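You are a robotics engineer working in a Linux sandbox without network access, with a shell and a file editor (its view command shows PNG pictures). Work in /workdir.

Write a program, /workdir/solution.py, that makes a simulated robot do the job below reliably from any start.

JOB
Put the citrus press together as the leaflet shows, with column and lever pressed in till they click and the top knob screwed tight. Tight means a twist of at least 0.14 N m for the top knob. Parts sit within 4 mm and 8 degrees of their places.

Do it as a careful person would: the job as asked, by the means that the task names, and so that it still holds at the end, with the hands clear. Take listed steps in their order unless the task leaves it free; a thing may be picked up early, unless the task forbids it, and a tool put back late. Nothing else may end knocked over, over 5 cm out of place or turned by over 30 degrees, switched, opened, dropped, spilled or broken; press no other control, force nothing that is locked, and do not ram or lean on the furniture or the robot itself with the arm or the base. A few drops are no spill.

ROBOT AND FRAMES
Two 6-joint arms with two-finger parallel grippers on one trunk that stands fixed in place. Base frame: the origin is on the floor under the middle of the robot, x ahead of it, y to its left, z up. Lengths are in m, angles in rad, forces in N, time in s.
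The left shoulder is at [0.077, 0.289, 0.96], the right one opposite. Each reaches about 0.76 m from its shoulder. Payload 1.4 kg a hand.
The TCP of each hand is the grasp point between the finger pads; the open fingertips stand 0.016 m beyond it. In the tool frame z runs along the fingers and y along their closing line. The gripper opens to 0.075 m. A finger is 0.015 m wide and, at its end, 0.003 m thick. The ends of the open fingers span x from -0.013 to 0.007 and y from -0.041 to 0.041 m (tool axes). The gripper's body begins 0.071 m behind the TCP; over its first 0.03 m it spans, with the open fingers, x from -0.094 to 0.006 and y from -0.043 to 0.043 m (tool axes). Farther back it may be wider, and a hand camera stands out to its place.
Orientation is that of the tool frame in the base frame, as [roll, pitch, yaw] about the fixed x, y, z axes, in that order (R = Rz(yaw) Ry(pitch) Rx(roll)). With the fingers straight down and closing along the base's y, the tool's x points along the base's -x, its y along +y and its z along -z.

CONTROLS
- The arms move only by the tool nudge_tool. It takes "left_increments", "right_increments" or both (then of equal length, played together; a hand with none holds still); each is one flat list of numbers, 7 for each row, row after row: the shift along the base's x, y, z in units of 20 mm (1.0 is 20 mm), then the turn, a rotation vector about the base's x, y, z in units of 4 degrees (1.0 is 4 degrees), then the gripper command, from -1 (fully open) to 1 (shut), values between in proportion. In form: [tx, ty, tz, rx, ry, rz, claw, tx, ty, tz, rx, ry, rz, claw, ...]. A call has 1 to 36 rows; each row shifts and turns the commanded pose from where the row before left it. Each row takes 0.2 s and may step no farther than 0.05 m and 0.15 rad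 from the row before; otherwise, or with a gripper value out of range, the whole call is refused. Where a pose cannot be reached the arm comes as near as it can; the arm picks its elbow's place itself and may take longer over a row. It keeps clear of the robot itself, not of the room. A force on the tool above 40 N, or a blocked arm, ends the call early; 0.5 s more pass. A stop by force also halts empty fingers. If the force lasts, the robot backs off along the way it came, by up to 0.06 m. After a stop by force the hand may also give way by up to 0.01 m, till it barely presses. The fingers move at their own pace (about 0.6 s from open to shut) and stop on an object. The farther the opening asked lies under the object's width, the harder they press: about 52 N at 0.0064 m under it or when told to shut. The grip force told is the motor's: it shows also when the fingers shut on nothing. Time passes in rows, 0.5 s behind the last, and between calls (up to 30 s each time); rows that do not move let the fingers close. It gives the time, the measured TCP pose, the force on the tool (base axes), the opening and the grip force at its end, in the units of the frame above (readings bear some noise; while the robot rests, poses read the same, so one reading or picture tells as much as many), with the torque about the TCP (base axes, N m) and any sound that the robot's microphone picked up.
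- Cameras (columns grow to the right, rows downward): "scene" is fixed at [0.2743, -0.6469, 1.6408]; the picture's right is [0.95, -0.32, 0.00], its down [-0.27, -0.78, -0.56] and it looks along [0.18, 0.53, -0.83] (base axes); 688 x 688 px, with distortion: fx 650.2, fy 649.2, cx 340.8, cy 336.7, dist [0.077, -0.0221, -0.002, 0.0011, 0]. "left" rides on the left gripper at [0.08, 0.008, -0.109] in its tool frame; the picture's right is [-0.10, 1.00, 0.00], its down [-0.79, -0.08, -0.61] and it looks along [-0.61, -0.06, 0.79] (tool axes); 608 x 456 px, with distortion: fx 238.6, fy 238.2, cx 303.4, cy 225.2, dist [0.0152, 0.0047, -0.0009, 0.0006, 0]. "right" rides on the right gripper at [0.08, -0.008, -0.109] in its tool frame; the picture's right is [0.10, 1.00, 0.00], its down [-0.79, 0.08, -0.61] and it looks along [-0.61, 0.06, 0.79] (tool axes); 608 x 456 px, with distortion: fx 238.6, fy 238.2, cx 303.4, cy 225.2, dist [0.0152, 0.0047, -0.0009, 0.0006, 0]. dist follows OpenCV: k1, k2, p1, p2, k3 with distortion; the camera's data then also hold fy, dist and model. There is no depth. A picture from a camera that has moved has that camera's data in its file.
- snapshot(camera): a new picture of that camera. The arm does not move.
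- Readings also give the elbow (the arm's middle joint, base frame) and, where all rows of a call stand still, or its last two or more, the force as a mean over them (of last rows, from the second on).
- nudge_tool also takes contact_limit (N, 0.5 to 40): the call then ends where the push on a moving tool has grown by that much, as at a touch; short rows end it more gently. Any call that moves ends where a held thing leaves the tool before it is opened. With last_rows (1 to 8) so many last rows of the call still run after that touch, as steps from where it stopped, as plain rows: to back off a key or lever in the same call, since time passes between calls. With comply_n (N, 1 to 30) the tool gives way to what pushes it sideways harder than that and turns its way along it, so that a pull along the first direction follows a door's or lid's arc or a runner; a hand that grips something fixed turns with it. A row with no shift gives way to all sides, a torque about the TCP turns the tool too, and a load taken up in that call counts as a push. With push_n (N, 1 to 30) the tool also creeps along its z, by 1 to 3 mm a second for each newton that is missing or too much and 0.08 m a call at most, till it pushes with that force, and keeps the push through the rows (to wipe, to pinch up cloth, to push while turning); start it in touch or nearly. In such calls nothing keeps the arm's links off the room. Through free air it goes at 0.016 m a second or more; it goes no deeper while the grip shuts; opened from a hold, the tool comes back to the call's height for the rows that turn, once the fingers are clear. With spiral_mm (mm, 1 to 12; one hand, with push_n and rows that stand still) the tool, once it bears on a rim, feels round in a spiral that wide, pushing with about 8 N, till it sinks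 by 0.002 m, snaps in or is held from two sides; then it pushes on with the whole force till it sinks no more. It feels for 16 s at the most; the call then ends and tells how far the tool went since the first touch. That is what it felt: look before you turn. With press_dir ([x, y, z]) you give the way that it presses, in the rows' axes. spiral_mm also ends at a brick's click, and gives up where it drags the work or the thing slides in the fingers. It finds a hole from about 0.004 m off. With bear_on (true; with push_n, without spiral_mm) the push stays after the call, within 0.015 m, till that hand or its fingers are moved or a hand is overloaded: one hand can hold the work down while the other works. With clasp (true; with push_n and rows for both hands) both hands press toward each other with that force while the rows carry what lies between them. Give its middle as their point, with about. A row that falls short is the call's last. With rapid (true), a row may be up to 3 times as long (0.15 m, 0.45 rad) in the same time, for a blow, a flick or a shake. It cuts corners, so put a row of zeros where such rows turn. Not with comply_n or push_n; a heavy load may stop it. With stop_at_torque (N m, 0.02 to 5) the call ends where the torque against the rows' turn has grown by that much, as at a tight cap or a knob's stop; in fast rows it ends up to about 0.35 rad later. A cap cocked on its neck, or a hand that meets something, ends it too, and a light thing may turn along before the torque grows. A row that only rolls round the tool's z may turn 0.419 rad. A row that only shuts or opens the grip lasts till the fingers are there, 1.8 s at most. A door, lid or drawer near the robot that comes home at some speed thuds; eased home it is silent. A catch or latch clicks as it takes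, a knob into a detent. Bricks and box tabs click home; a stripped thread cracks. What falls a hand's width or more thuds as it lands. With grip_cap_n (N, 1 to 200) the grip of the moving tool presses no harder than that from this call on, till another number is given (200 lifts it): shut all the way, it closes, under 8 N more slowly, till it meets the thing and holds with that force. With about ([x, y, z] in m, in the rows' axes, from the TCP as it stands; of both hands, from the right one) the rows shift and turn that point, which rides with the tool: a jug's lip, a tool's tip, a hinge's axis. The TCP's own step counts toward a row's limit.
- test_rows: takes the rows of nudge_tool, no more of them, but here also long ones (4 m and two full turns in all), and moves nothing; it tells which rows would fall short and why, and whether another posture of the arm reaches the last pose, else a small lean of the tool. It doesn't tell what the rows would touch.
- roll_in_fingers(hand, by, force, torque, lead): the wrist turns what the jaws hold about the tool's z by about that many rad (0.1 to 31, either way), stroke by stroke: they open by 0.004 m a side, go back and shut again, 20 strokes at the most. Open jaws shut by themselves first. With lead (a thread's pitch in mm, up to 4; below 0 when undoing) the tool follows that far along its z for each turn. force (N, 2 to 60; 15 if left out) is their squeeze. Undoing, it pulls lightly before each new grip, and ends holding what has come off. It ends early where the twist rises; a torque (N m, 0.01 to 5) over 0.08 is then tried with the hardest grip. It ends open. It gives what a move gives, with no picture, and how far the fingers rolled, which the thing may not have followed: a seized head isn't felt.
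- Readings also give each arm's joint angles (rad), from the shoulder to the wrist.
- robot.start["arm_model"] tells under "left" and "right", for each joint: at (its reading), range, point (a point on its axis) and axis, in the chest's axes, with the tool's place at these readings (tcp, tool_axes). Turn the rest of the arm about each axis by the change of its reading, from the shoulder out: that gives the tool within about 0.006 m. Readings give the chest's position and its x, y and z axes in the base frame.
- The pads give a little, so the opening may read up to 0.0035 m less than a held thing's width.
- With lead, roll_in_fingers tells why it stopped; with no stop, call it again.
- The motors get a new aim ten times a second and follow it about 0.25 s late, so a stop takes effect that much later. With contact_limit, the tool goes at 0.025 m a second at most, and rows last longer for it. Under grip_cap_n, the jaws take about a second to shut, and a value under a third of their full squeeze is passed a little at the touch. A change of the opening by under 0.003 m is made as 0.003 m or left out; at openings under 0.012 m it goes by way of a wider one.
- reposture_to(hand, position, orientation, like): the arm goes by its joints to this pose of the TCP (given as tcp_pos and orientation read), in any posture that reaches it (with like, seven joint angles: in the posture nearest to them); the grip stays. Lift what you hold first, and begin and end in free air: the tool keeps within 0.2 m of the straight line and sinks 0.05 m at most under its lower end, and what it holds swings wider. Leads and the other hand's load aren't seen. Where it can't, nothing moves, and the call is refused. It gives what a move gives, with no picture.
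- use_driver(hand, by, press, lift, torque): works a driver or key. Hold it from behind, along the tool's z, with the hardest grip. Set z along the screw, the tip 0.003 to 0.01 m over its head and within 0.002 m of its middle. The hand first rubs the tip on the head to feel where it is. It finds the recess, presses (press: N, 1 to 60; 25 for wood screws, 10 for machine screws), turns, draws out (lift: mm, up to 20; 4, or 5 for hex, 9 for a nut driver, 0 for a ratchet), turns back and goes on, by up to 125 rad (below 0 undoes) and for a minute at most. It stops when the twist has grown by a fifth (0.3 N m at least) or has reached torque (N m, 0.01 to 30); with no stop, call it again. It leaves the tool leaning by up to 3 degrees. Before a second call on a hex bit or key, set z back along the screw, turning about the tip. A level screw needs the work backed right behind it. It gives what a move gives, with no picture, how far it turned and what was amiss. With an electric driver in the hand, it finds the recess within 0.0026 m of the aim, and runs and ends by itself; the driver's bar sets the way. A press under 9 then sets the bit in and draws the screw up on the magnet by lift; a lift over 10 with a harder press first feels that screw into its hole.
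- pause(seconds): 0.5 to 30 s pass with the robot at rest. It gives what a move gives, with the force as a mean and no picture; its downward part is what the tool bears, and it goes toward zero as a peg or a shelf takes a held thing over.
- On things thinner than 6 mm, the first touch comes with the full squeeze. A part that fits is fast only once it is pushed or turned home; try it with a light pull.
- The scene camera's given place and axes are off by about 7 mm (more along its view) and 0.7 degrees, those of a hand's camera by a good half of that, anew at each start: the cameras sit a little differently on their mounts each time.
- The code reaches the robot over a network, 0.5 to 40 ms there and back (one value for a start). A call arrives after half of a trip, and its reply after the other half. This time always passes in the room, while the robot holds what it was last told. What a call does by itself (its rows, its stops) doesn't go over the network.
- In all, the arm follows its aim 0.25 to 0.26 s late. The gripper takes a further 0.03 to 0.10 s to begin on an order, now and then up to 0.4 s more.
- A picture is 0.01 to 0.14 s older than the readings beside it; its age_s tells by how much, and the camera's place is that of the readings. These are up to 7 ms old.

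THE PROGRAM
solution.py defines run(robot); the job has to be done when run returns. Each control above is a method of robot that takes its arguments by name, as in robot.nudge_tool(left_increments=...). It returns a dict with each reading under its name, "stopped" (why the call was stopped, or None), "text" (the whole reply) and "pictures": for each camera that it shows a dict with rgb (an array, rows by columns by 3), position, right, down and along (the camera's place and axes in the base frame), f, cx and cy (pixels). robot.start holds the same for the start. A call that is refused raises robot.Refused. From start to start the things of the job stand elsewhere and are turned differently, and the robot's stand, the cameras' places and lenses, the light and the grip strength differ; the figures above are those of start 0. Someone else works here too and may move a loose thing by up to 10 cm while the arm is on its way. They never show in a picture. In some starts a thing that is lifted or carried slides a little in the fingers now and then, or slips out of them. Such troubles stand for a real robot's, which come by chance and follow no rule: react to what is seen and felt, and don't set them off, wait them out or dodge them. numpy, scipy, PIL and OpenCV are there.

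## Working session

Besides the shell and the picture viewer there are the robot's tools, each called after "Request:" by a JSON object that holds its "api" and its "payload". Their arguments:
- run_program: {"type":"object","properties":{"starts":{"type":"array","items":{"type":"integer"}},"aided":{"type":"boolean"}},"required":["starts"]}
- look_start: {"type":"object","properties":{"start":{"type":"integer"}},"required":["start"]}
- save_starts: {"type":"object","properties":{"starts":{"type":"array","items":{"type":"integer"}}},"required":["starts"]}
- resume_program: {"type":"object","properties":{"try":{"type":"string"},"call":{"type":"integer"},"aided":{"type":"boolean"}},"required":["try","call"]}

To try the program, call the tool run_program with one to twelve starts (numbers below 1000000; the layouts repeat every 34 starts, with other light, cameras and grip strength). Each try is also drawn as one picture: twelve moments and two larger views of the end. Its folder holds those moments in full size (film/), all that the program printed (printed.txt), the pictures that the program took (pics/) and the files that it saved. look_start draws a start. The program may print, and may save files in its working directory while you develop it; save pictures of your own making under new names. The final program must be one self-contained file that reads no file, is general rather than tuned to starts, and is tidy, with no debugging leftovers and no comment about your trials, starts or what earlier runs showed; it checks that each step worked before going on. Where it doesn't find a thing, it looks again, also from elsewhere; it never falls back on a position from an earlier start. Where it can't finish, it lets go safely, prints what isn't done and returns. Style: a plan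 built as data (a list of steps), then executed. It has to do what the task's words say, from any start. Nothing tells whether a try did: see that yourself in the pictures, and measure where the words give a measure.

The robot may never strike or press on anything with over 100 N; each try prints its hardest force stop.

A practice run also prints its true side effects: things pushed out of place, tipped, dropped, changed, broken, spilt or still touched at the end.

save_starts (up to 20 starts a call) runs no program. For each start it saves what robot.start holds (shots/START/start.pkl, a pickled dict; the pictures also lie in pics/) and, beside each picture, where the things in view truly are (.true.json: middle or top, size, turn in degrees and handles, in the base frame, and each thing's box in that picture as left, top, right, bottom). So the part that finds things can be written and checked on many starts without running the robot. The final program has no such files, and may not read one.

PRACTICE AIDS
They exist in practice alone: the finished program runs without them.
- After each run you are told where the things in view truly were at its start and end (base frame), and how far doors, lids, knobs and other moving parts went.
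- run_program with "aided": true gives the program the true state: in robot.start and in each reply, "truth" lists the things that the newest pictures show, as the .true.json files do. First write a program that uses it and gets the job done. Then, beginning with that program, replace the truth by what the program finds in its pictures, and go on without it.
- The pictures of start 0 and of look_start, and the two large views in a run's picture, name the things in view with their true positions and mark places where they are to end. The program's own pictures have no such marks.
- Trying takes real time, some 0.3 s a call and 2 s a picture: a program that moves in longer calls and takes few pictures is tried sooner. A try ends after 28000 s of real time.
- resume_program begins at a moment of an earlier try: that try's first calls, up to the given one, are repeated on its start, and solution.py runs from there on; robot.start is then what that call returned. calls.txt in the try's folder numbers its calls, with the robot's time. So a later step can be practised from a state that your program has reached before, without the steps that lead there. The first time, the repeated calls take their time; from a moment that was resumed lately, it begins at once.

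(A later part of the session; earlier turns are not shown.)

```bash
cd /workdir; cat src/h_rig.py src/i_finder.py
```

```text
# ---------------------------------------------------------------- moving and looking

PARKED = {"left": np.array([0.35, -0.45, 1.9, 1.4, 0, 0]), "right": np.array([-0.35, -0.45, 1.9, 1.4, 0, 0])}


class Snag(Exception):
    """Something did not go as meant; the step that meets it tries anew."""


def other_hand(hand):
    return HANDS[1 - HANDS.index(hand)]


def eased(count):
    run = np.arange(1, count + 1) / count
    return run * run * (3 - 2 * run)


class Rig:
    """The robot with its belief: moves in the true base frame, and takes pictures into the belief."""

    DRAG = np.array([2.5, 5.0, 2.0, 4.0, 4.5, 3.5]) * 1e-3
    STIFFNESS = np.array([80.0, 80.0, 70.0, 14.0, 12.0, 12.0])

    def __init__(self, robot):
        self.robot, self.belief, self.reply, self.chance = robot, Belief(), robot.start, np.random.default_rng(1)
        self.aim = {hand: self.reading(hand) for hand in HANDS}
        self.asked = {hand: FULL_OPEN for hand in HANDS}
        self.bias = {hand: np.zeros(6) for hand in HANDS}
        self.way = {hand: np.zeros(6) for hand in HANDS}
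        self.adrift = {hand: False for hand in HANDS}
        self.clicks, self.missed = 0, dict.fromkeys(PARTS, 0)
        self.note(robot.start)
        self.wanted = {hand: self.joints(hand) for hand in HANDS}
        for camera in ("scene", *HANDS):
            self.mount(View(camera, robot.start["pictures"][camera]))

    def mount(self, view):
        """Start a camera's pose off; a hand's camera is set right by the fingers that it sees."""
        name, hand = view.camera + " camera", view.camera if view.camera in HANDS else None
        local = nominal_mount(hand) if hand else view.told
        axes = np.kron(np.eye(2), local[:3, :3])
        doubt = spread_of((3, 3, 5.5), 0.35) if hand else spread_of((6, 6, 11), 0.6)
        self.belief.put(name, local, axes @ doubt @ axes.T, hand)
        if hand:
            view.pose, tool = self.belief.pose(name), self.tool(hand)
            fingers, body = gripper_meshes(hand, round(self.opening(hand) / MM))
            slopes, doubt = self.belief.between(hand, name)
            fit = Fit(view, fingers, tool, doubt, [(body, tool)])
            if fit.support > 0.4:
                self.belief.learn(slopes, doubt, fit.twist, fit.left)

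    def reading(self, hand):
        return pose(self.reply[hand + "_tcp_pos"], Rotation.from_euler("xyz", self.reply[hand + "_orientation"]).as_matrix())

    def note(self, reply):
        self.reply = reply
        self.clicks += any(word in str(reply.get("heard")) for word in ("snap", "click"))
        for hand in HANDS:
            swing, lift, _, elbow, pitch, yaw, roll = reply[hand + "_joint angles"]
            side = 1 if hand == "right" else -1
            q = np.array([side * swing, lift, elbow, pitch, side * (np.pi / 2 - yaw), side * roll])
            q += np.linalg.lstsq(jacobian(hand, q), twist_between(forward(hand, q), self.reading(hand)), rcond=0.02)[0]
            self.belief.moved(hand, q)

    def tool(self, hand):
        return self.belief.pose(hand)

    def joints(self, hand):
        return self.belief.arms[hand].q

    def opening(self, hand):
        return self.reply[hand + "_opening"]

    def twisting(self, hand):
        """The torque on the tool about the upright."""
        return self.reply[hand + "_moment"][2]

    def room(self, hand, ignore=(), alone=False):
        other = other_hand(hand)
        return Room(self.belief, hand, ignore, None if alone else arm_balls(self.belief, other, self.opening(other)))

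    def play(self, hand, aims, **options):
        """Send the commanded poses as rows; returns why they ended early, or None."""
        rows, last = [], self.aim[hand]
        for aim in aims:
            step = twist_between(last, aim)
            count = 1 + int(max(np.linalg.norm(step[:3]) / 0.048, np.linalg.norm(step[3:]) / 0.145))
            rows += [[*step[:3] / count / 0.02, *step[3:] / count / (4 * DEG), 1 - 2 * self.asked[hand] / FULL_OPEN]] * count
            last = aim
        for first in range(0, len(rows), 36):
            flat = [float(x) for row in rows[first:first + 36] for x in row]
            self.note(self.robot.nudge_tool(**{hand + "_increments": flat}, **options))
            ended = self.reply["stopped"] or next((str(value) for key, value in self.reply.items() if "out of reach" in key), None)
            if ended:
                self.anchor(hand)
                return ended
        self.aim[hand] = last
        return None

    def anchor(self, hand):
        """Rows count from the commanded pose, which an early end leaves unknown: name it anew, right where the arm is."""
        arm = self.belief.arms[hand]
        arm.load, self.way[hand], self.bias[hand], self.wanted[hand] = arm.mass, np.zeros(6), np.zeros(6), arm.q
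        aim = self.aim_for(hand, arm.q)
        try:
            self.note(self.robot.reposture_to(hand=hand, position=aim[:3, 3].tolist(), like=list(self.reply[hand + "_joint angles"]),
                                              orientation=Rotation.from_matrix(aim[:3, :3]).as_euler("xyz").tolist()))
            self.adrift[hand] = bool(self.reply["stopped"])
        except self.robot.Refused:
            self.adrift[hand] = True
        self.aim[hand] = self.reading(hand) if self.adrift[hand] else aim

    def aim_for(self, hand, q):
        """The pose to command for a posture: ahead of each joint's friction and of the load's sag."""
        weight = holding_torques(hand, q, self.belief.arms[hand].load) - holding_torques(hand, q, 0.0)
        ahead = self.way[hand] * self.DRAG + self.bias[hand] - weight / self.STIFFNESS
        return forward(hand, np.clip(q + ahead, JOINT_LOW - [0, 0, 0.12, 0, 0, 0], JOINT_HIGH))

    def follow(self, hand, postures, **options):
        """Go through joint postures; returns why that ended early, or None."""
        if leeway(np.array(postures)).min() < -0.12:
            raise Snag("out of reach")
        aims, last = [], self.joints(hand)
        for q in postures:
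            self.way[hand] = np.clip(self.way[hand] + (q - last) / 0.002, -1, 1)
            aims.append(self.aim_for(hand, q))
            self.wanted[hand] = last = q
        return self.play(hand, aims, **options)

    def travel(self, hand, goal, ignore=()):
        """Go to a joint posture by a free way."""
        if self.adrift[hand]:
            self.anchor(hand)
        path = self.room(hand, ignore).route(self.joints(hand), goal, self.opening(hand), self.chance)
        if path is None:
            raise Snag("no free way")
        postures = []
        for a, b in zip(path, path[1:]):
            tools = forward(hand, np.linspace(a, b, 9))
            length, turn = np.sum([gap(A, B) for A, B in zip(tools, tools[1:])], 0)
            count = 2 + int(max(length / 0.03, turn / 0.095, abs(b - a).max() / 0.12))
            postures += [a + (b - a) * u for u in eased(count)] + [b]
        ended = self.follow(hand, postures)
        if ended:
            raise Snag(ended)

    def travel_to_best(self, hand, postures, scores):
        """Go to the best of the postures that can be got to; tells whether one could."""
        for q in postures[np.argsort(-scores)[:3]]:
            try:
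                self.travel(hand, q)
                return True
            except Snag:
                continue
        return False

    def park(self, hand):
        if abs(self.joints(hand) - PARKED[hand]).max() > 0.1:
            self.travel(hand, PARKED[hand])

    def slide(self, hand, goal, step=0.012, **options):
        """Go to a tool pose in a straight line; returns why it ended early, or None."""
        arm = self.belief.arms[hand]
        start, arm.load = self.tool(hand), arm.mass
        twist = twist_between(start, goal)
        count = 1 + int(max(np.linalg.norm(twist[:3]) / step, np.linalg.norm(twist[3:]) / 0.06))
        tools = np.array([nudged(start, twist * u) for u in eased(count)])
        return self.follow(hand, arm.joints(tools), **options)

    def settle(self, hand, goal, sideways=0.001, upward=0.0018, point=(0, 0, 0), tries=5):
        """Correct in free air till a point of the tool frame is where the goal puts it; tells whether it got there."""
        wanted = self.belief.arms[hand].joints(goal)
        for attempt in range(tries + 1):
            miss = carry(goal, point) - carry(self.tool(hand), point)
            if np.linalg.norm(miss[:2]) < sideways and abs(miss[2]) < upward and gap(self.tool(hand), goal)[1] < 0.8 * DEG:
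                return True
            if attempt < tries:
                self.bias[hand] = np.clip(self.bias[hand] + 0.5 * (self.wanted[hand] - self.joints(hand)), -0.04, 0.04)
                self.follow(hand, [wanted])
        return False

    def trim(self, hand, miss):
        """Aim ahead by part of a miss that is given as a shift of the tool."""
        change = np.linalg.lstsq(jacobian(hand, self.joints(hand)), np.r_[0.6 * miss, 0, 0, 0], rcond=0.02)[0]
        self.bias[hand] = np.clip(self.bias[hand] + change, -0.04, 0.04)

    def strain(self, hand, q):
        """How far the most strained joint gives for each newton that the tool presses down with."""
        return (abs(holding_torques(hand, q, 1 / 9.81) - holding_torques(hand, q, 0.0)) / self.STIFFNESS).max(-1)

    def press(self, hand, goal, force, stir=0.0, rows=2):
        """Stay at the goal and bear down by straining the joints, while circling in ever wider and then narrower rounds."""
        arm, run = self.belief.arms[hand], np.arange(1, rows + 1)
        radii = stir * abs(np.sin(np.pi * run / rows)) ** 0.7
        tools = np.array([shift(r * np.cos(k), r * np.sin(k)) @ goal for k, r in zip(run, radii)])
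        arm.load = arm.mass - force / 9.81
        return self.follow(hand, arm.joints(tools))

    def jab(self, hand, goal, force):
        """One short push down on the spot; a lasting strain of that size would count as a blocked arm."""
        arm, aims = self.belief.arms[hand], []
        for share in (0.5, 1, 0.5, 0):
            arm.load = arm.mass - share * force / 9.81
            aims.append(self.aim_for(hand, arm.joints(goal)))
        return self.play(hand, aims)

    def jaws(self, hand, opening, force=None):
        self.asked[hand] = opening
        self.play(hand, [self.aim[hand]], **({"grip_cap_n": force} if force else {}))

    def picture(self, camera):
        view = View(camera, self.robot.snapshot(camera=camera)["pictures"][camera])
        view.posture = self.joints(camera) if camera in HANDS else None
        self.mask(view)
        return view

    def mask(self, view):
        view.pose = self.belief.pose(view.camera + " camera")
        pieces, centres, radii = [(TRUNK, np.eye(4))] if view.camera == "scene" else [], [], []
        for hand, arm in self.belief.arms.items():
            pieces += [(mesh, self.tool(hand)) for mesh in gripper_meshes(hand, round(self.opening(hand) / MM))]
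            links, sizes = link_balls(hand, arm.q + arm.bent(arm.q))
            centres += list(links)
            radii += list(sizes * 1.1)
            if hand != view.camera:
                centres += list(carry(self.tool(hand), [(x, 0, -0.123) for x in np.linspace(0.089, 0, 9)]))
                radii += [0.021] + [0.011] * 8
        view.block(pieces, (centres, radii))

    def study(self, view, first=(), only=None):
        """Learn from each part that the picture should show, the surest first; returns the fits by name."""
        belief, camera, worth = self.belief, view.camera + " camera", {}
        for name in belief.parts() if only is None else only:
            points = carry(belief.pose(name), PARTS[name].hull)
            size = view.shows(points).sum() * (view.focal[0] * 0.008 / max(view.depth(points.mean(0)), 0.05)) ** 2
            if size > 500 or (name in first and size > 0):
                worth[name] = size / (np.trace(belief.between(name, camera)[1][:3, :3]) + 0.002 ** 2)
        fits = {name: belief.sight(view, name) for name in sorted(worth, key=worth.get, reverse=True)}
        for name, fit in fits.items():
            self.missed[name] = 0 if fit.support > 0.6 * PARTS[name].crisp else self.missed[name] + (fit.seen > 40 and not fit.good)
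        return fits

    def look(self, camera, first=()):
        return self.study(self.picture(camera), first)

    def viewpoints(self, hand, target, distances):
        """Free postures from which the hand's camera sees the target, with the unit rays from the target to the camera."""
        room, mount = self.room(hand), self.belief.local[hand + " camera"]
        ahead = np.arctan2(*(target - SHOULDER[hand])[1::-1])
        turn, tilt, distance, aside = np.array(list(itertools.product(
            np.arange(-100, 101, 12.5) * DEG, np.arange(-10, 91, 10) * DEG, distances, (-0.5, 0, 0.5)))).T
        tools = np.tile(np.eye(4), (len(turn), 1, 1))
        tools[:, :3, :3] = aimed(ahead + turn, tilt)
        local = carry(mount, unit(np.c_[aside, 0 * aside - 0.42, 0 * aside + 1]) * distance[:, None])
        tools[:, :3, 3] = target - np.einsum("nij,nj->ni", tools[:, :3, :3], local)
        q = room.arm.joints(tools)
        able = leeway(q) > 0.1
        able[able] = room.clearance(q[able], self.opening(hand)) > 0.028
        rays = placed(tools[able], mount[None, :3, 3])[:, 0] - target
        return q[able], rays, abs(aside[able])


# ---------------------------------------------------------------- finding things

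SURVEY = [("left", (0.34, 0.27)), ("left", (0.58, 0.22)), ("left", (0.58, -0.05)), ("left", (0.34, 0.0)),
          ("right", (0.34, -0.22)), ("right", (0.58, -0.25)), ("right", (0.58, -0.52)), ("right", (0.34, -0.5))]
COLUMN_BODY = 0.204
SEARCHED = np.array([(0.1, -0.8), (0.95, 0.46)])


class Volume:
    """The colours that some pictures show at each point of a grid over the table, leaving out the things that are known."""

    def __init__(self, views, known, cell, height):
        self.cell, self.border = cell, 30
        self.low = np.r_[SEARCHED[0] - self.border * cell, TABLE_TOP + cell / 2]
        self.shape = np.r_[np.ceil(np.ptp(SEARCHED, axis=0) / cell) + 2 * self.border, np.ceil(height / cell)].astype(int)
        cells = np.indices(self.shape[:2] - 2 * self.border).reshape(2, -1).T + self.border
        self.feet, self.spots = cells @ (self.shape[1] * self.shape[2], self.shape[2]), self.low[:2] + cells * cell
        self.tints, weights = np.zeros((self.shape.prod(), 6), np.float32), np.zeros(self.shape.prod(), np.float32)
        least = np.ones_like(weights)
        for view in views:
            clear = view.clear_of(known)
            for layer in range(self.shape[2]):
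                points = np.c_[self.spots, np.full(len(cells), self.low[2] + layer * cell)]
                shown = np.flatnonzero(view.shows(points))
                u, v = view.cells(view.project(points[shown]))
                shown, tints = shown[clear[v, u]], view.tints[v, u][clear[v, u]].astype(np.float32)
                at, weight = self.feet[shown] + layer, np.minimum(view.focal[0] * MM / view.depth(points[shown]), 0.9) ** 2
                self.tints[at] += weight[:, None] * tints
                weights[at] += weight
                least[at] = np.minimum(least[at], tints[:, NOT_WOOD])
        wood = (self.tints[:, NOT_WOOD] < 0.3 * weights).reshape(self.shape)[..., 0]
        self.tints /= weights[:, None] + 0.015
        self.filled = (self.tints[:, NOT_WOOD] + np.where(weights > 0, least, 0.5)) / 2
        patches, count = ndimage.label(ndimage.binary_opening(wood, iterations=2))
        self.table = np.zeros(wood.shape, np.uint8)
        if count:
            top = np.argwhere(patches == np.bincount(patches[patches > 0]).argmax())
            cv2.fillConvexPoly(self.table, cv2.convexHull(top[:, ::-1].astype(np.int32)), 1)

    def offsets(self, points):
        cells = np.round(points / self.cell - (0, 0, 0.5)).astype(int)
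        return np.clip(cells, (-self.border, -self.border, 0), (self.border, self.border, self.shape[2] - 1)) @ (
            self.shape[1] * self.shape[2], self.shape[2], 1)

    def candidates(self, part, rest, count):
        """The poses at which the part's colours are there and the space around it is empty, best first."""
        chance, found, half = np.random.default_rng(0), [], self.shape[2] * self.cell / 2
        tinted = ndimage.maximum_filter(self.tints[:, part.tint].reshape(self.shape).max(2), 7)
        hopeful = np.flatnonzero((tinted * (self.table if part.pinches else 1)).ravel()[self.feet // self.shape[2]] > 0.35)
        rest = shift(*-carry(rest, part.mesh.centre)[:2]) @ rest
        inside, outside = (chance.permutation(points[abs(carry(rest, points)[:, 2] - half) < half + slack])[:140]
                           for points, slack in ((part.hull, 0.002), (part.halo, 0)))
        turns = part.turns if abs(rest[2, 2]) > 0.99 else 1
        for yaw in np.arange(*part.headings / turns - (0, 0.01), np.clip(0.011 / part.mesh.radius, 0.08, 0.4)):
            T = rot_z(yaw) @ rest
            within, without, tints = self.offsets(carry(T, inside)), self.offsets(carry(T, outside)), part.tints(inside)
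            likely = hopeful[self.tints[self.feet[hopeful, None] + within[:16], tints[:16]].mean(1) > 0.3]
            feet = self.feet[likely, None]
            score = self.tints[feet + within, tints].mean(1) - self.filled[feet + without].mean(1)
            found += [(score[k], shift(*self.spots[likely[k]], TABLE_TOP) @ T) for k in np.argsort(-score)[:300]]
        chosen = []
        for score, T in sorted(found, key=lambda one: -one[0]):
            if len(chosen) == count or score < 0.05:
                break
            if all(np.linalg.norm(carry(T, part.mesh.centre) - carry(kept, part.mesh.centre)) > max(0.025, 0.3 * part.mesh.radius)
                   or (abs(part.alike @ inv(kept)[None] @ T - np.eye(4))[:, :3, :3].max((1, 2)).min() > 0.7) for kept in chosen):
                chosen.append(T)
        return chosen


def nearer_first(spot):
    return sorted(HANDS, key=lambda hand: np.linalg.norm(SHOULDER[hand] - spot))


def level(fit):
    return nudged(fit.expected, fit.twist * (1, 1, 0, 0, 0, 1))


class Finder:
    def __init__(self, rig):
        self.rig, self.belief, self.eyes = rig, rig.belief, []

    def look_over(self, hand, spot, distances):
        """A picture of a spot from well above it, and from elsewhere than before; None if there is no such place."""
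        rig, target = self.rig, np.r_[spot, TABLE_TOP + 0.02][:3]
        rig.park(other_hand(hand))
        q, rays, aside = rig.viewpoints(hand, target, distances)
        new = np.min([np.linalg.norm(target + rays - eye, axis=1) for eye in self.eyes] + [np.full(len(q), 0.12)], 0)
        score = 2 * np.minimum(unit(rays)[:, 2], 0.9) + 8 * new - 0.5 * aside - 0.15 * np.linalg.norm(q - rig.joints(hand), axis=1)
        if not rig.travel_to_best(hand, q, score):
            return None
        self.eyes.append(self.belief.pose(hand + " camera")[:3, 3])
        return rig.picture(hand)

    def tour(self, stops, distances):
        """A picture of the whole scene, and one of each spot by the hand that is named with it."""
        for hand in HANDS:
            self.rig.park(hand)
        views = [self.rig.picture("scene")] + [self.look_over(hand, spot, distances) for hand, spot in stops]
        return [view for view in views if view is not None and view.tints is not None]

    def close_ups(self, spot):
        near, far = nearer_first(spot)
        return self.tour([(far, spot), (near, spot), (near, spot)], (0.24, 0.3, 0.36))

    def missing(self):
        return [name for name in PARTS if name not in self.belief.local]

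    def search(self, views=(), fallen=()):
        """Look till nothing is missing: in the given pictures first, then all over the table, from new places each time."""
        for attempt in range(not views, 4):
            if not self.missing():
                return
            views = self.tour(SURVEY, (0.34, 0.4) if attempt < 2 else (0.27, 0.34)) if attempt else views
            if "base" in self.missing():
                self.find_base(views)
            if "leaflet" in self.missing() and "base" in self.belief.local:
                self.find(["leaflet"], views, cell=0.008, height=0.03)
            if "base" in self.belief.local:
                self.find([name for name in self.missing() if name != "leaflet"], views, fallen)
        if self.missing():
            raise Snag("not found: " + ", ".join(self.missing()))

    def revisit(self, views):
        """Go through earlier pictures, with the belief's arm put back to where each was taken."""
        for view in views:
            now = self.rig.joints(view.camera) if view.camera in HANDS else None
            if now is not None:
                self.belief.moved(view.camera, view.posture)
            view.pose = self.belief.pose(view.camera + " camera")
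            yield view
            view.pose = self.belief.pose(view.camera + " camera")
            if now is not None:
                self.belief.moved(view.camera, now)

    def known(self):
        return [(PARTS[name].mesh, self.belief.pose(name)) for name in self.belief.parts()]

    def checked(self, part, T, views, on_table=True):
        """A candidate laid onto the edges of the pictures that show it best: how well it fits (1 as usual), and its better pose."""
        def size(view):
            points = carry(T, part.hull)
            return view.shows(points).mean() ** 2 * min(view.focal[0] * MM / max(view.depth(points.mean(0)), 0.05), 1.0)

        supports, phases, place = [], part.phases, max(4, 0.1 * part.mesh.radius / MM)
        for view in sorted(views, key=size, reverse=True)[:4]:
            doubt = resting_doubt(part.name, place, 6) + spread_of(1.5, 0.3) if on_table else spread_of((2, 2, 5), (3, 3, 5))
            fit = max((Fit(view, part.mesh, T @ phase, doubt, self.known()) for phase in phases), key=lambda fit: fit.support)
            if fit.seen > 25:
                supports.append(fit.support / part.crisp)
                if supports[-1] > 0.6:
                    T, phases = level(fit) if on_table else fit.pose, phases[:1]
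            if len(supports) == 2 and max(supports) < 0.5:
                break
        return (np.mean(sorted(supports)[-3:]) if len(supports) > 1 else 0.0), T

    def overlaps(self, part, T):
        points = carry(T, part.hull)
        return any((PARTS[name].solid.distance(carry(inv(self.belief.pose(name)), points)) < 0).mean() > 0.04
                   or (part.solid.distance(carry(inv(T) @ self.belief.pose(name), PARTS[name].hull)) < 0).mean() > 0.04
                   for name in self.belief.parts())

    def find(self, names, views, fallen=(), cell=0.005, height=0.065):
        """Take those of the named things into the belief that the pictures show, the clearest first."""
        found, before = [], None
        while len(found) not in (before, len(names)):
            volume, before = Volume(list(self.revisit(views)), self.known(), cell, height), len(found)
            many = len(names) - before > 3 and not found
            options = [(*self.checked(part, T, views), part.name) for part in map(PARTS.get, names) if part.name not in found
                       for rest in (part.falls if part.name in fallen else [part.rest])
                       for T in volume.candidates(part, rest, 6 if many else 8)]
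            for rating, T, name in sorted(options, key=lambda option: -option[0]):
                if rating > (0.85 if many else 0.68) and name not in found and not self.overlaps(PARTS[name], T):
                    self.admit(name, T)
                    found.append(name)
        for view in self.revisit(views):
            self.rig.study(view, only=found)
        if "column" in found:
            self.turn_stud_right(views)

    def admit(self, name, T):
        self.belief.put(name, T, resting_doubt(name, 5, 90 if len(PARTS[name].phases) > 1 else 4))
        self.rig.missed[name] = 0

    def find_among(self, name, poses, views):
        """Take a part into the belief if the pictures show it near one of the poses; tells whether they do."""
        views = list(self.revisit(views))
        rating, T = max((self.checked(PARTS[name], T, views, False) for T in poses), key=lambda option: option[0])
        if rating > 0.72:
            self.belief.put(name, T, spread_of(3, 3))
            for view in self.revisit(views):
                self.rig.study(view, [name], only=[name])
        return rating > 0.72

    def turn_stud_right(self, views):
        """The column's ends look much alike; the stud's is the one where the middle reaches beyond the flanks."""
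        for tip in carry(self.belief.pose("column"), np.outer((0, COLUMN_BODY), UP)):
            view = self.look_over(nearer_first(tip)[0], tip, (0.22, 0.27, 0.33))
            if view is not None and view.tints is not None:
                self.rig.study(view, ["column"])
                views = [*views, view]
        T, votes, weights = self.belief.pose("column"), np.zeros(2), np.zeros(2)
        for view, end in itertools.product(list(self.revisit(views)), (0, 1)):
            axis = carry(T, np.outer(end * COLUMN_BODY + (2 * end - 1) * np.arange(-8, 23) * MM, UP))
            aside = 0.008 * unit(np.cross(T[:3, 2], axis[8] - view.pose[:3, 3]))
            lines = np.array([axis, axis + aside, axis - aside])
            if view.shows(lines).all():
                middle, *flanks = (view.tints[v, u, NOT_WOOD].sum(dtype=float) for u, v in map(view.cells, view.project(lines)))
                weight = (np.linalg.norm(np.diff(view.project(lines[1:, 8]), axis=0)) * np.linalg.norm(
                    np.diff(view.project(axis[[0, -1]]), axis=0))) ** 2
                votes[end] += weight * (middle - np.mean(flanks))
                weights[end] += weight
        beyond = (votes + 3e3 * 3.5) / (weights + 3e3)
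        log('stud',beyond,weights)
        if beyond[0] > beyond[1]:
            self.belief.put("column", T @ shift(z=COLUMN_BODY) @ rot_x(np.pi), resting_doubt("column", 5, 1))
            for view in self.revisit(views):
                self.rig.study(view, only=["column"])

    def find_base(self, views):
        """The base is found in one picture alone; by it the cameras of all the others are set right."""
        part, options = PARTS["base"], []
        for view in self.revisit(views):
            for T in Volume([view], [], 0.008, 0.05).candidates(part, part.rest, 2):
                fit = Fit(view, part.mesh, T, spread_of((10, 10, 6), (2, 2, 10)))
                options.append((fit.support * min(fit.seen, 150), fit.support, level(fit), view))
        _, support, T, first = max(options, key=lambda option: option[0], default=(0, 0, None, None))
        if support > 0.55:
            self.belief.put("base", T, resting_doubt("base", 30, 6))
            self.rig.missed["base"] = 0
            for view in self.revisit([first] + [view for view in views if view is not first]):
                self.belief.sight(view, "base", 0.5)

    def calibrate(self, hand):
        """Look at the base from two quite different postures, to learn how this arm's readings are off."""
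        rig, centre = self.rig, carry(self.belief.pose("base"), PARTS["base"].mesh.centre)
        rig.park(other_hand(hand))
        for liking in (-1, 1):
            q, rays, aside = rig.viewpoints(hand, centre, (0.28, 0.34))
            score = (liking * np.linalg.norm(q - rig.joints(hand), axis=1) - 0.3 * aside - 3 * np.maximum(0.6 - unit(rays)[:, 2], 0)
                     - 9 * (self.belief.arms[hand].tool(q)[:, 2, 3] < TABLE_TOP + 0.12))
            if rig.travel_to_best(hand, q, score):
                rig.look(hand)
```

```bash
cd /workdir; ls runs/041_start46 runs/041_start46/film
```

```text
runs/041_start46:
calls.txt
cp_105.pkl
cp_134.pkl
cp_172.pkl
cp_37.pkl
film
film.png
log.txt
moves.txt
o
pics
printed.txt
solution.py

runs/041_start46/film:
00_0s.png
01_75s.png
02_164s.png
03_251s.png
04_376s.png
05_582s.png
06_657s.png
07_796s.png
08_907s.png
09_1018s.png
10_1163s.png
11_1232s.png
```

View /workdir/runs/041_start46/film/05_582s.png

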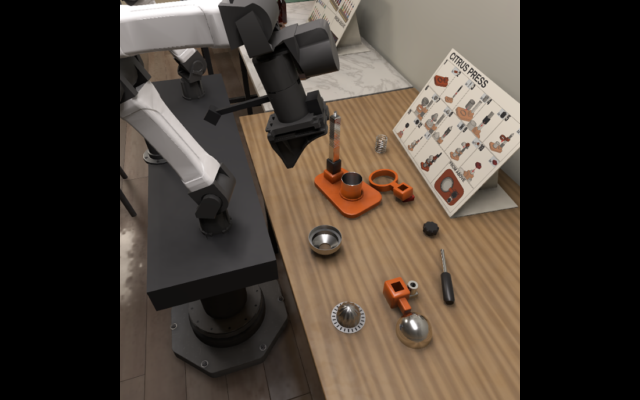

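```bash
cd /workdir; cat dev/hook.py; cat dev/build.py; ls runs/041_start46/o | sed -n 1,400p | tr '\n' ' ' | cut -c1-3000; nproc; free -g
```

```text
# ======================= DEV HOOKS
import pickle, os, time, hashlib
np.set_printoptions(precision=1,suppress=True,linewidth=200)
_NAME={'press base':'base','ring arm':'ring arm','press head':'head','square spacer':'spacer','rubber buffer':'buffer','juice cup':'cup','juice funnel':'funnel','strainer cone':'strainer','top knob':'knob','return spring':'spring','square column':'column','press lever':'lever','press leaflet':'leaflet'}
_CEN={'base':(0,-55,22.5),'ring arm':(0,-51,13.5),'head':(7,-47.5,22.5),'column':(0,0,108),'lever':(0,0,71),'leaflet':(0,0,132.5)}
def _truepose(t):
    n=_NAME[t['name']]; c=np.array(_CEN.get(n,(0,0,t['size'][2]*500)))*MM; R=rot_z(t['yaw']*DEG)
    if n=='column': R=R@rot_y(-np.pi/2)
    if n=='lever': R=R@rot_x(-np.pi/2)
    ctr=np.array(t['centre'])
    if n not in('column','lever') and abs(t['foot_top_z'][0]-0.74)<0.0006: ctr[2]=0.74+c[2]
    return shift(*ctr)@R@shift(*-c)
_LOG=open('log.txt','w'); _T0=time.time(); _RIG=[]; _TRUTH={}; _N=[0]
def log(*a): print('%6.1f'%(_RIG[0].reply['t'] if _RIG else 0),*a,file=_LOG,flush=True)
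def tw(A,B): t=twist_between(A,B); return np.r_[t[:3]*1e3,t[3:]/DEG]
try:
    for _n,_g in pickle.load(open(_GRASPS,'rb')).items(): PARTS[_n].__dict__['grasps']=_g
except Exception as e: print('no grasp cache',e)
class _Robot:
    def __init__(s,r): s.r=r; s.start=r.start; s.Refused=r.Refused; s.keep(r.start)
    def keep(s,r):
        for t in r.get('truth') or []:
            if t['name'] in _NAME: _TRUTH[_NAME[t['name']]]=t
    def __getattr__(s,k):
        def f(**a):
            r=getattr(s.r,k)(**a); s.keep(r); _N[0]+=1
            odd={k:v for k,v in r.items() if v and not any(x in k for x in('tcp_pos','orientation','wrist_force','moment','opening','grasp_force','joint','elbow','chest','mean force','pictures','truth')) and k not in('t','text','stops so far') and not k.startswith('stopped in')}
            if odd and k!='snapshot': log('  REPLY',_N[0],odd)
            return r
        return f
_vi=View.__init__
def _v(s,c,p): _vi(s,c,p); s.rgb=np.asarray(p['rgb'],np.uint8)
View.__init__=_v
import resource
_init=Rig.__init__
def _i(s,robot): _init(s,_Robot(robot)); _RIG[:]=[s]
Rig.__init__=_i
_study=Rig.study; os.makedirs('o',exist_ok=True)
def _s(s,view,first=(),**k):
    if k: return _study(s,view,first,**k)
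    import copy
    pickle.dump((view.camera,view.rgb.astype(np.uint8),view.focal,view.middle,view.lens,view.told,s.belief.__dict__|{'arms':{h:a.__dict__ for h,a in s.belief.arms.items()}},{h:s.opening(h) for h in HANDS},dict(_TRUTH)),open(f'o/{_N[0]:04d}_{view.camera}.pkl','wb'))
    F=_study(s,view,first); view.pose=s.belief.pose(view.camera+' camera')
    im=cv2.resize(view.rgb[...,::-1].astype(np.uint8),None,fx=2,fy=2,interpolation=cv2.INTER_CUBIC)
    for n,f in F.items():
        if len(f.trace) and n in s.belief.local:
            for p in view.project(carry(s.belief.pose(n),f.trace.points)): cv2.circle(im,tuple(np.round(((p+0.5)*2-0.5)*4).astype(int)),2,(0,255,0) if f.good else (0,0,255),-1,cv2.LINE_AA,2)
    cv2.imwrite(f'o/{_N[0]:04d}_{view.camera}.jpg',im[:560] if view.camera!='scene' else im,[1,88])
    log(' look',_N[0],view.camera,' '.join(f"{n[:3]}{'' if f.good else '!'}:{f.support:.2f}/{f.surprise:.1f}" for n,f in F.items() if f.seen))
    return F
Rig.study=_s
def truth(*names):
    r=_RIG[0]; r.robot.snapshot(camera='scene')
    for n in names: t=_TRUTH[n]; log('  TRUTH',n,t['centre'],t['yaw'],t['tilt'],t['foot_top_z'],{k:v for k,v in t.items() if k not in('name','centre','yaw','tilt','foot_top_z','size')})

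def checkpoint(tag,**more):
    r=_RIG[0]; r.note(r.robot.pause(seconds=0.5))
    d={k:v for k,v in r.__dict__.items() if k not in('robot','reply','belief')}
    b=r.belief.__dict__|{'arms':{h:a.__dict__ for h,a in r.belief.arms.items()}}
    pickle.dump((d,b,_N[0],dict(_TRUTH),more),open(f'cp_{_N[0]}.pkl','wb')); log('CHECKPOINT',tag,_N[0])
def restore(robot,path):
    d,b,_N[0],t,more=pickle.load(open(path,'rb')); _TRUTH.update(t)
    r=Rig.__new__(Rig); r.__dict__.update(d); r.robot=_Robot(robot); r.belief=B=Belief(); arms=b.pop('arms'); B.__dict__.update(b)
    for h in HANDS: B.arms[h].__dict__.update(arms[h])
    r.__dict__.setdefault('adrift',{h:False for h in HANDS}); r.__dict__.setdefault('clicks',0); r.note(robot.start); r.__dict__.setdefault('wanted',{h:r.joints(h) for h in HANDS}); _RIG[:]=[r]; return r,more
def wrench(rig,h):
    r=rig.reply; return np.r_[r[h+'_wrist_force'],r[h+'_moment']]
def _tr(s,step,level):
    h=s.hands.held.hand if s.hands.held else None; o=s.off_seat(step)
    log('  z',round(level*1e3),'off',np.r_[o[:3]*1e3,o[3:]/DEG],'F',wrench(s.rig,h)[:3] if h else '','push %.0f'%(9.81*(s.belief.arms[h].mass-s.belief.arms[h].load)) if h else '')
    if _TRUTH and abs(level-step.entry+0.001)<1e-6:
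        s.rig.robot.snapshot(camera='scene'); t=_TRUTH[step.part]; B=_truepose(_TRUTH['base']); c=carry(s.belief.pose(step.part),np.array(_CEN.get(step.part,(0,0,0)))*MM)
        bel=carry(inv(s.belief.pose('base')),c); tru=carry(inv(B),np.array(t['centre'])); log('  TRUE-BEL',B[:3,:3]@(tru-bel)*1e3,'yaw',t['yaw']-_TRUTH['base']['yaw'],'tilt',t['tilt'])
Fitter.trace=_tr
def _wrap(cls,name,fmt):
    f=getattr(cls,name)
    def g(s,*a,**k):
        t=time.process_time(); n=_N[0]; r=f(s,*a,**k); m=fmt(s,r,*a)
        if m is not None: log(name,m,'cpu %.1f calls %d'%(time.process_time()-t,_N[0]-n))
        return r
    setattr(cls,name,g)
def _azt(T):
    out=np.cross(T[:3,1],UP); return round(np.arctan2(out[1],out[0])/DEG),round(np.arctan2(T[:3,2]@unit(out),-T[2,2])/DEG)
_wrap(Ways,'best',lambda s,r,*a:r and f'{s.part.name} {r.hand} skew {r.skew/DEG:.0f} cost {r.cost:.1f} final {r.final} w {r.width*1e3:.0f} at {r.grasp[:3,3]*1e3} pick {_azt(s.lies@r.variant@r.grasp)} place {_azt(r.goal@r.grasp)} {r.goal[:2,3]*1e3}')
_wrap(Hands,'take',lambda s,r,name,leg,*a:f'{name} opening {s.rig.opening(leg.hand)*1e3:.1f} inhand {tw(leg.grasp,inv(s.belief.local[name]@leg.variant))} F {wrench(s.rig,leg.hand)[:3]} dz {tw(s.rig.reading(leg.hand),s.rig.aim[leg.hand])[2]:.1f}')
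_wrap(Rig,'settle',lambda s,r,h,goal,*a:f'{r} {tw(goal,s.tool(h))} bias {s.bias[h]*1e3}')
_wrap(Hands,"watch",lambda s,r,h,target,*w:f'{r} {(s.belief.pose(h+" camera")[:3,3]-target)*1e3}')
_MOV=open('moves.txt','w'); _play=Rig.play
def _p(s,hand,aims,**o):
    n=_N[0]; r=_play(s,hand,aims,**o); q=backward(hand,aims[-1])
    with np.printoptions(precision=3): a=str(s.joints(hand))
    print(n+1,_N[0],hand[0],len(aims),a,'dq',(q-s.joints(hand))*1e3,'F',wrench(s,hand),'op %.1f'%(s.opening(hand)*1e3),(r or '')[:60],file=_MOV,flush=True); return r
Rig.play=_p
_wrap(Finder,'admit',lambda s,r,name,T:f'{name} {carry(T,PARTS[name].mesh.centre)*1e3} up {T[2,:3]}')
_wrap(Finder,'find_among',lambda s,r,name,*a:f'{name} {r}')
_wrap(Finder,'search',lambda s,r,*a:'done' if a or not hasattr(s,'_once') and not setattr(s,'_once',1) else None)
_wrap(Ways,'by_table',lambda s,r,*a:r and f'{s.part.name} {r.hand} cost {r.cost:.1f}')
_co=Fitter.carry_out
def _c(s,action,step):
    n=_N[0]; fit=action is Fitter.fit
    if fit: log('=====',step.part)
    _co(s,action,step)
    if fit: log('DONE',step.part,'off',s.off_seat(step)*[1e3,1e3,1e3,57,57,57])
    if _N[0]>n: checkpoint(action.__name__+' '+step.part,area=s.area,done=PLAN.index((action,step))+1,eyes=s.finder.eyes,clicks_before=s.clicks_before)
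Fitter.carry_out=_c
def run(robot):
    done=0
    if robot.start['t']>1:
        f=open('/workdir/dev/cp').read().split(); rig,more=restore(robot,f'/workdir/runs/{f[0]}/cp_{f[1]}.pkl'); fitter=Fitter(rig)
        fitter.area,done,fitter.finder.eyes,fitter.clicks_before=more['area'],more['done'],more['eyes'],more['clicks_before']
    else: fitter=Fitter(Rig(robot))
    left=PLAN[done:]
    stop=open('/workdir/dev/stop').read().strip() if os.path.exists('/workdir/dev/stop') else ''
    if stop: left=left[:[i for i,(a,st) in enumerate(left) if a is Fitter.fit and st.part==stop][0]+1]
    try:
        while left: fitter.carry_out(*left[0]); left.pop(0)
    except Snag as snag: print(f"Stopped: {snag}. Not mounted: {', '.join(step.part for a,step in left)}."); log('STOPPED',snag)
    except Exception:
        import traceback; log(traceback.format_exc()); raise
    fitter.stand_back(); log('END cpu',round(time.process_time()),'wall',round(time.time()-_T0),'calls',_N[0],'MB',resource.getrusage(0).ru_maxrss//1024)
_ws=widest_sweep
def widest_sweep(*a):
    t=time.process_time(); r=_ws(*a); log('sweep',r and (r.hand,_azt(r.grasp),r.grasp[:3,3]*1e3,round(r.first/DEG),round(r.last/DEG)),'cpu %.1f'%(time.process_time()-t)); return r
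# usage: build.py [dev files...]  -> solution.py
import sys,glob,hashlib,os,subprocess
src=''.join(open(f).read() for f in sorted(glob.glob('/workdir/src/*.py')))
if len(sys.argv)>1:
    key=open('/workdir/dev/gkey').read().strip(); f=f'/workdir/dev/gr_{key}.pkl'
    if not os.path.exists(f): subprocess.run(['python','-c','import sys;sys.path.insert(0,"/workdir/dev");from lib import *;cached()'])
    src+=f'\n_GRASPS={f!r}\n'+''.join(open('/workdir/dev/'+f+'.py').read() for f in sys.argv[1:])
else:
    import re
    src=re.sub(r'(?m)^ *(log|self\.trace)\(.*\n','',src).replace('    def trace(self, step, level):\n        pass\n\n','')
open('/workdir/solution.py','w').write(src); compile(src,'s','exec'); print(len(src.splitlines()),'lines')
0023_left.jpg 0023_left.pkl 0026_right.jpg 0026_right.pkl 0029_left.jpg 0029_left.pkl 0031_left.jpg 0031_left.pkl 0034_right.jpg 0034_right.pkl 0036_right.jpg 0036_right.pkl 0038_scene.jpg 0038_scene.pkl 0042_left.jpg 0042_left.pkl 0044_left.jpg 0044_left.pkl 0048_left.jpg 0048_left.pkl 0065_left.jpg 0065_left.pkl 0068_right.jpg 0068_right.pkl 0069_scene.jpg 0069_scene.pkl 0073_left.jpg 0073_left.pkl 0075_left.jpg 0075_left.pkl 0080_left.jpg 0080_left.pkl 0082_left.jpg 0082_left.pkl 0084_left.jpg 0084_left.pkl 0086_right.jpg 0086_right.pkl 0103_left.jpg 0103_left.pkl 0104_right.jpg 0104_right.pkl 0106_scene.jpg 0106_scene.pkl 0110_right.jpg 0110_right.pkl 0112_right.jpg 0112_right.pkl 0116_right.jpg 0116_right.pkl 0118_right.jpg 0118_right.pkl 0120_right.jpg 0120_right.pkl 0122_left.jpg 0122_left.pkl 0132_right.jpg 0132_right.pkl 0133_left.jpg 0133_left.pkl 0135_scene.jpg 0135_scene.pkl 0139_right.jpg 0139_right.pkl 0141_right.jpg 0141_right.pkl 0146_right.jpg 0146_right.pkl 0148_right.jpg 0148_right.pkl 0150_right.jpg 0150_right.pkl 0152_left.jpg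 0152_left.pkl 0170_right.jpg 0170_right.pkl 0171_left.jpg 0171_left.pkl 0173_scene.jpg 0173_scene.pkl 0177_right.jpg 0177_right.pkl 0180_right.jpg 0180_right.pkl 0184_right.jpg 0184_right.pkl 0186_right.jpg 0186_right.pkl 0193_right.jpg 0193_right.pkl 0196_right.jpg 0196_right.pkl 0199_right.jpg 0199_right.pkl 0204_right.jpg 0204_right.pkl 0206_right.jpg 0206_right.pkl 0208_right.jpg 0208_right.pkl 0210_left.jpg 0210_left.pkl 0301_scene.jpg 0301_scene.pkl 0361_scene.jpg 0361_scene.pkl 0421_scene.jpg 0421_scene.pkl 0481_scene.jpg 0481_scene.pkl 0541_scene.jpg 0541_scene.pkl 0601_scene.jpg 0601_scene.pkl 
2
               total        used        free      shared  buff/cache   available
Mem:               3           0           3           0           0           3
Swap:              0           0           0
```

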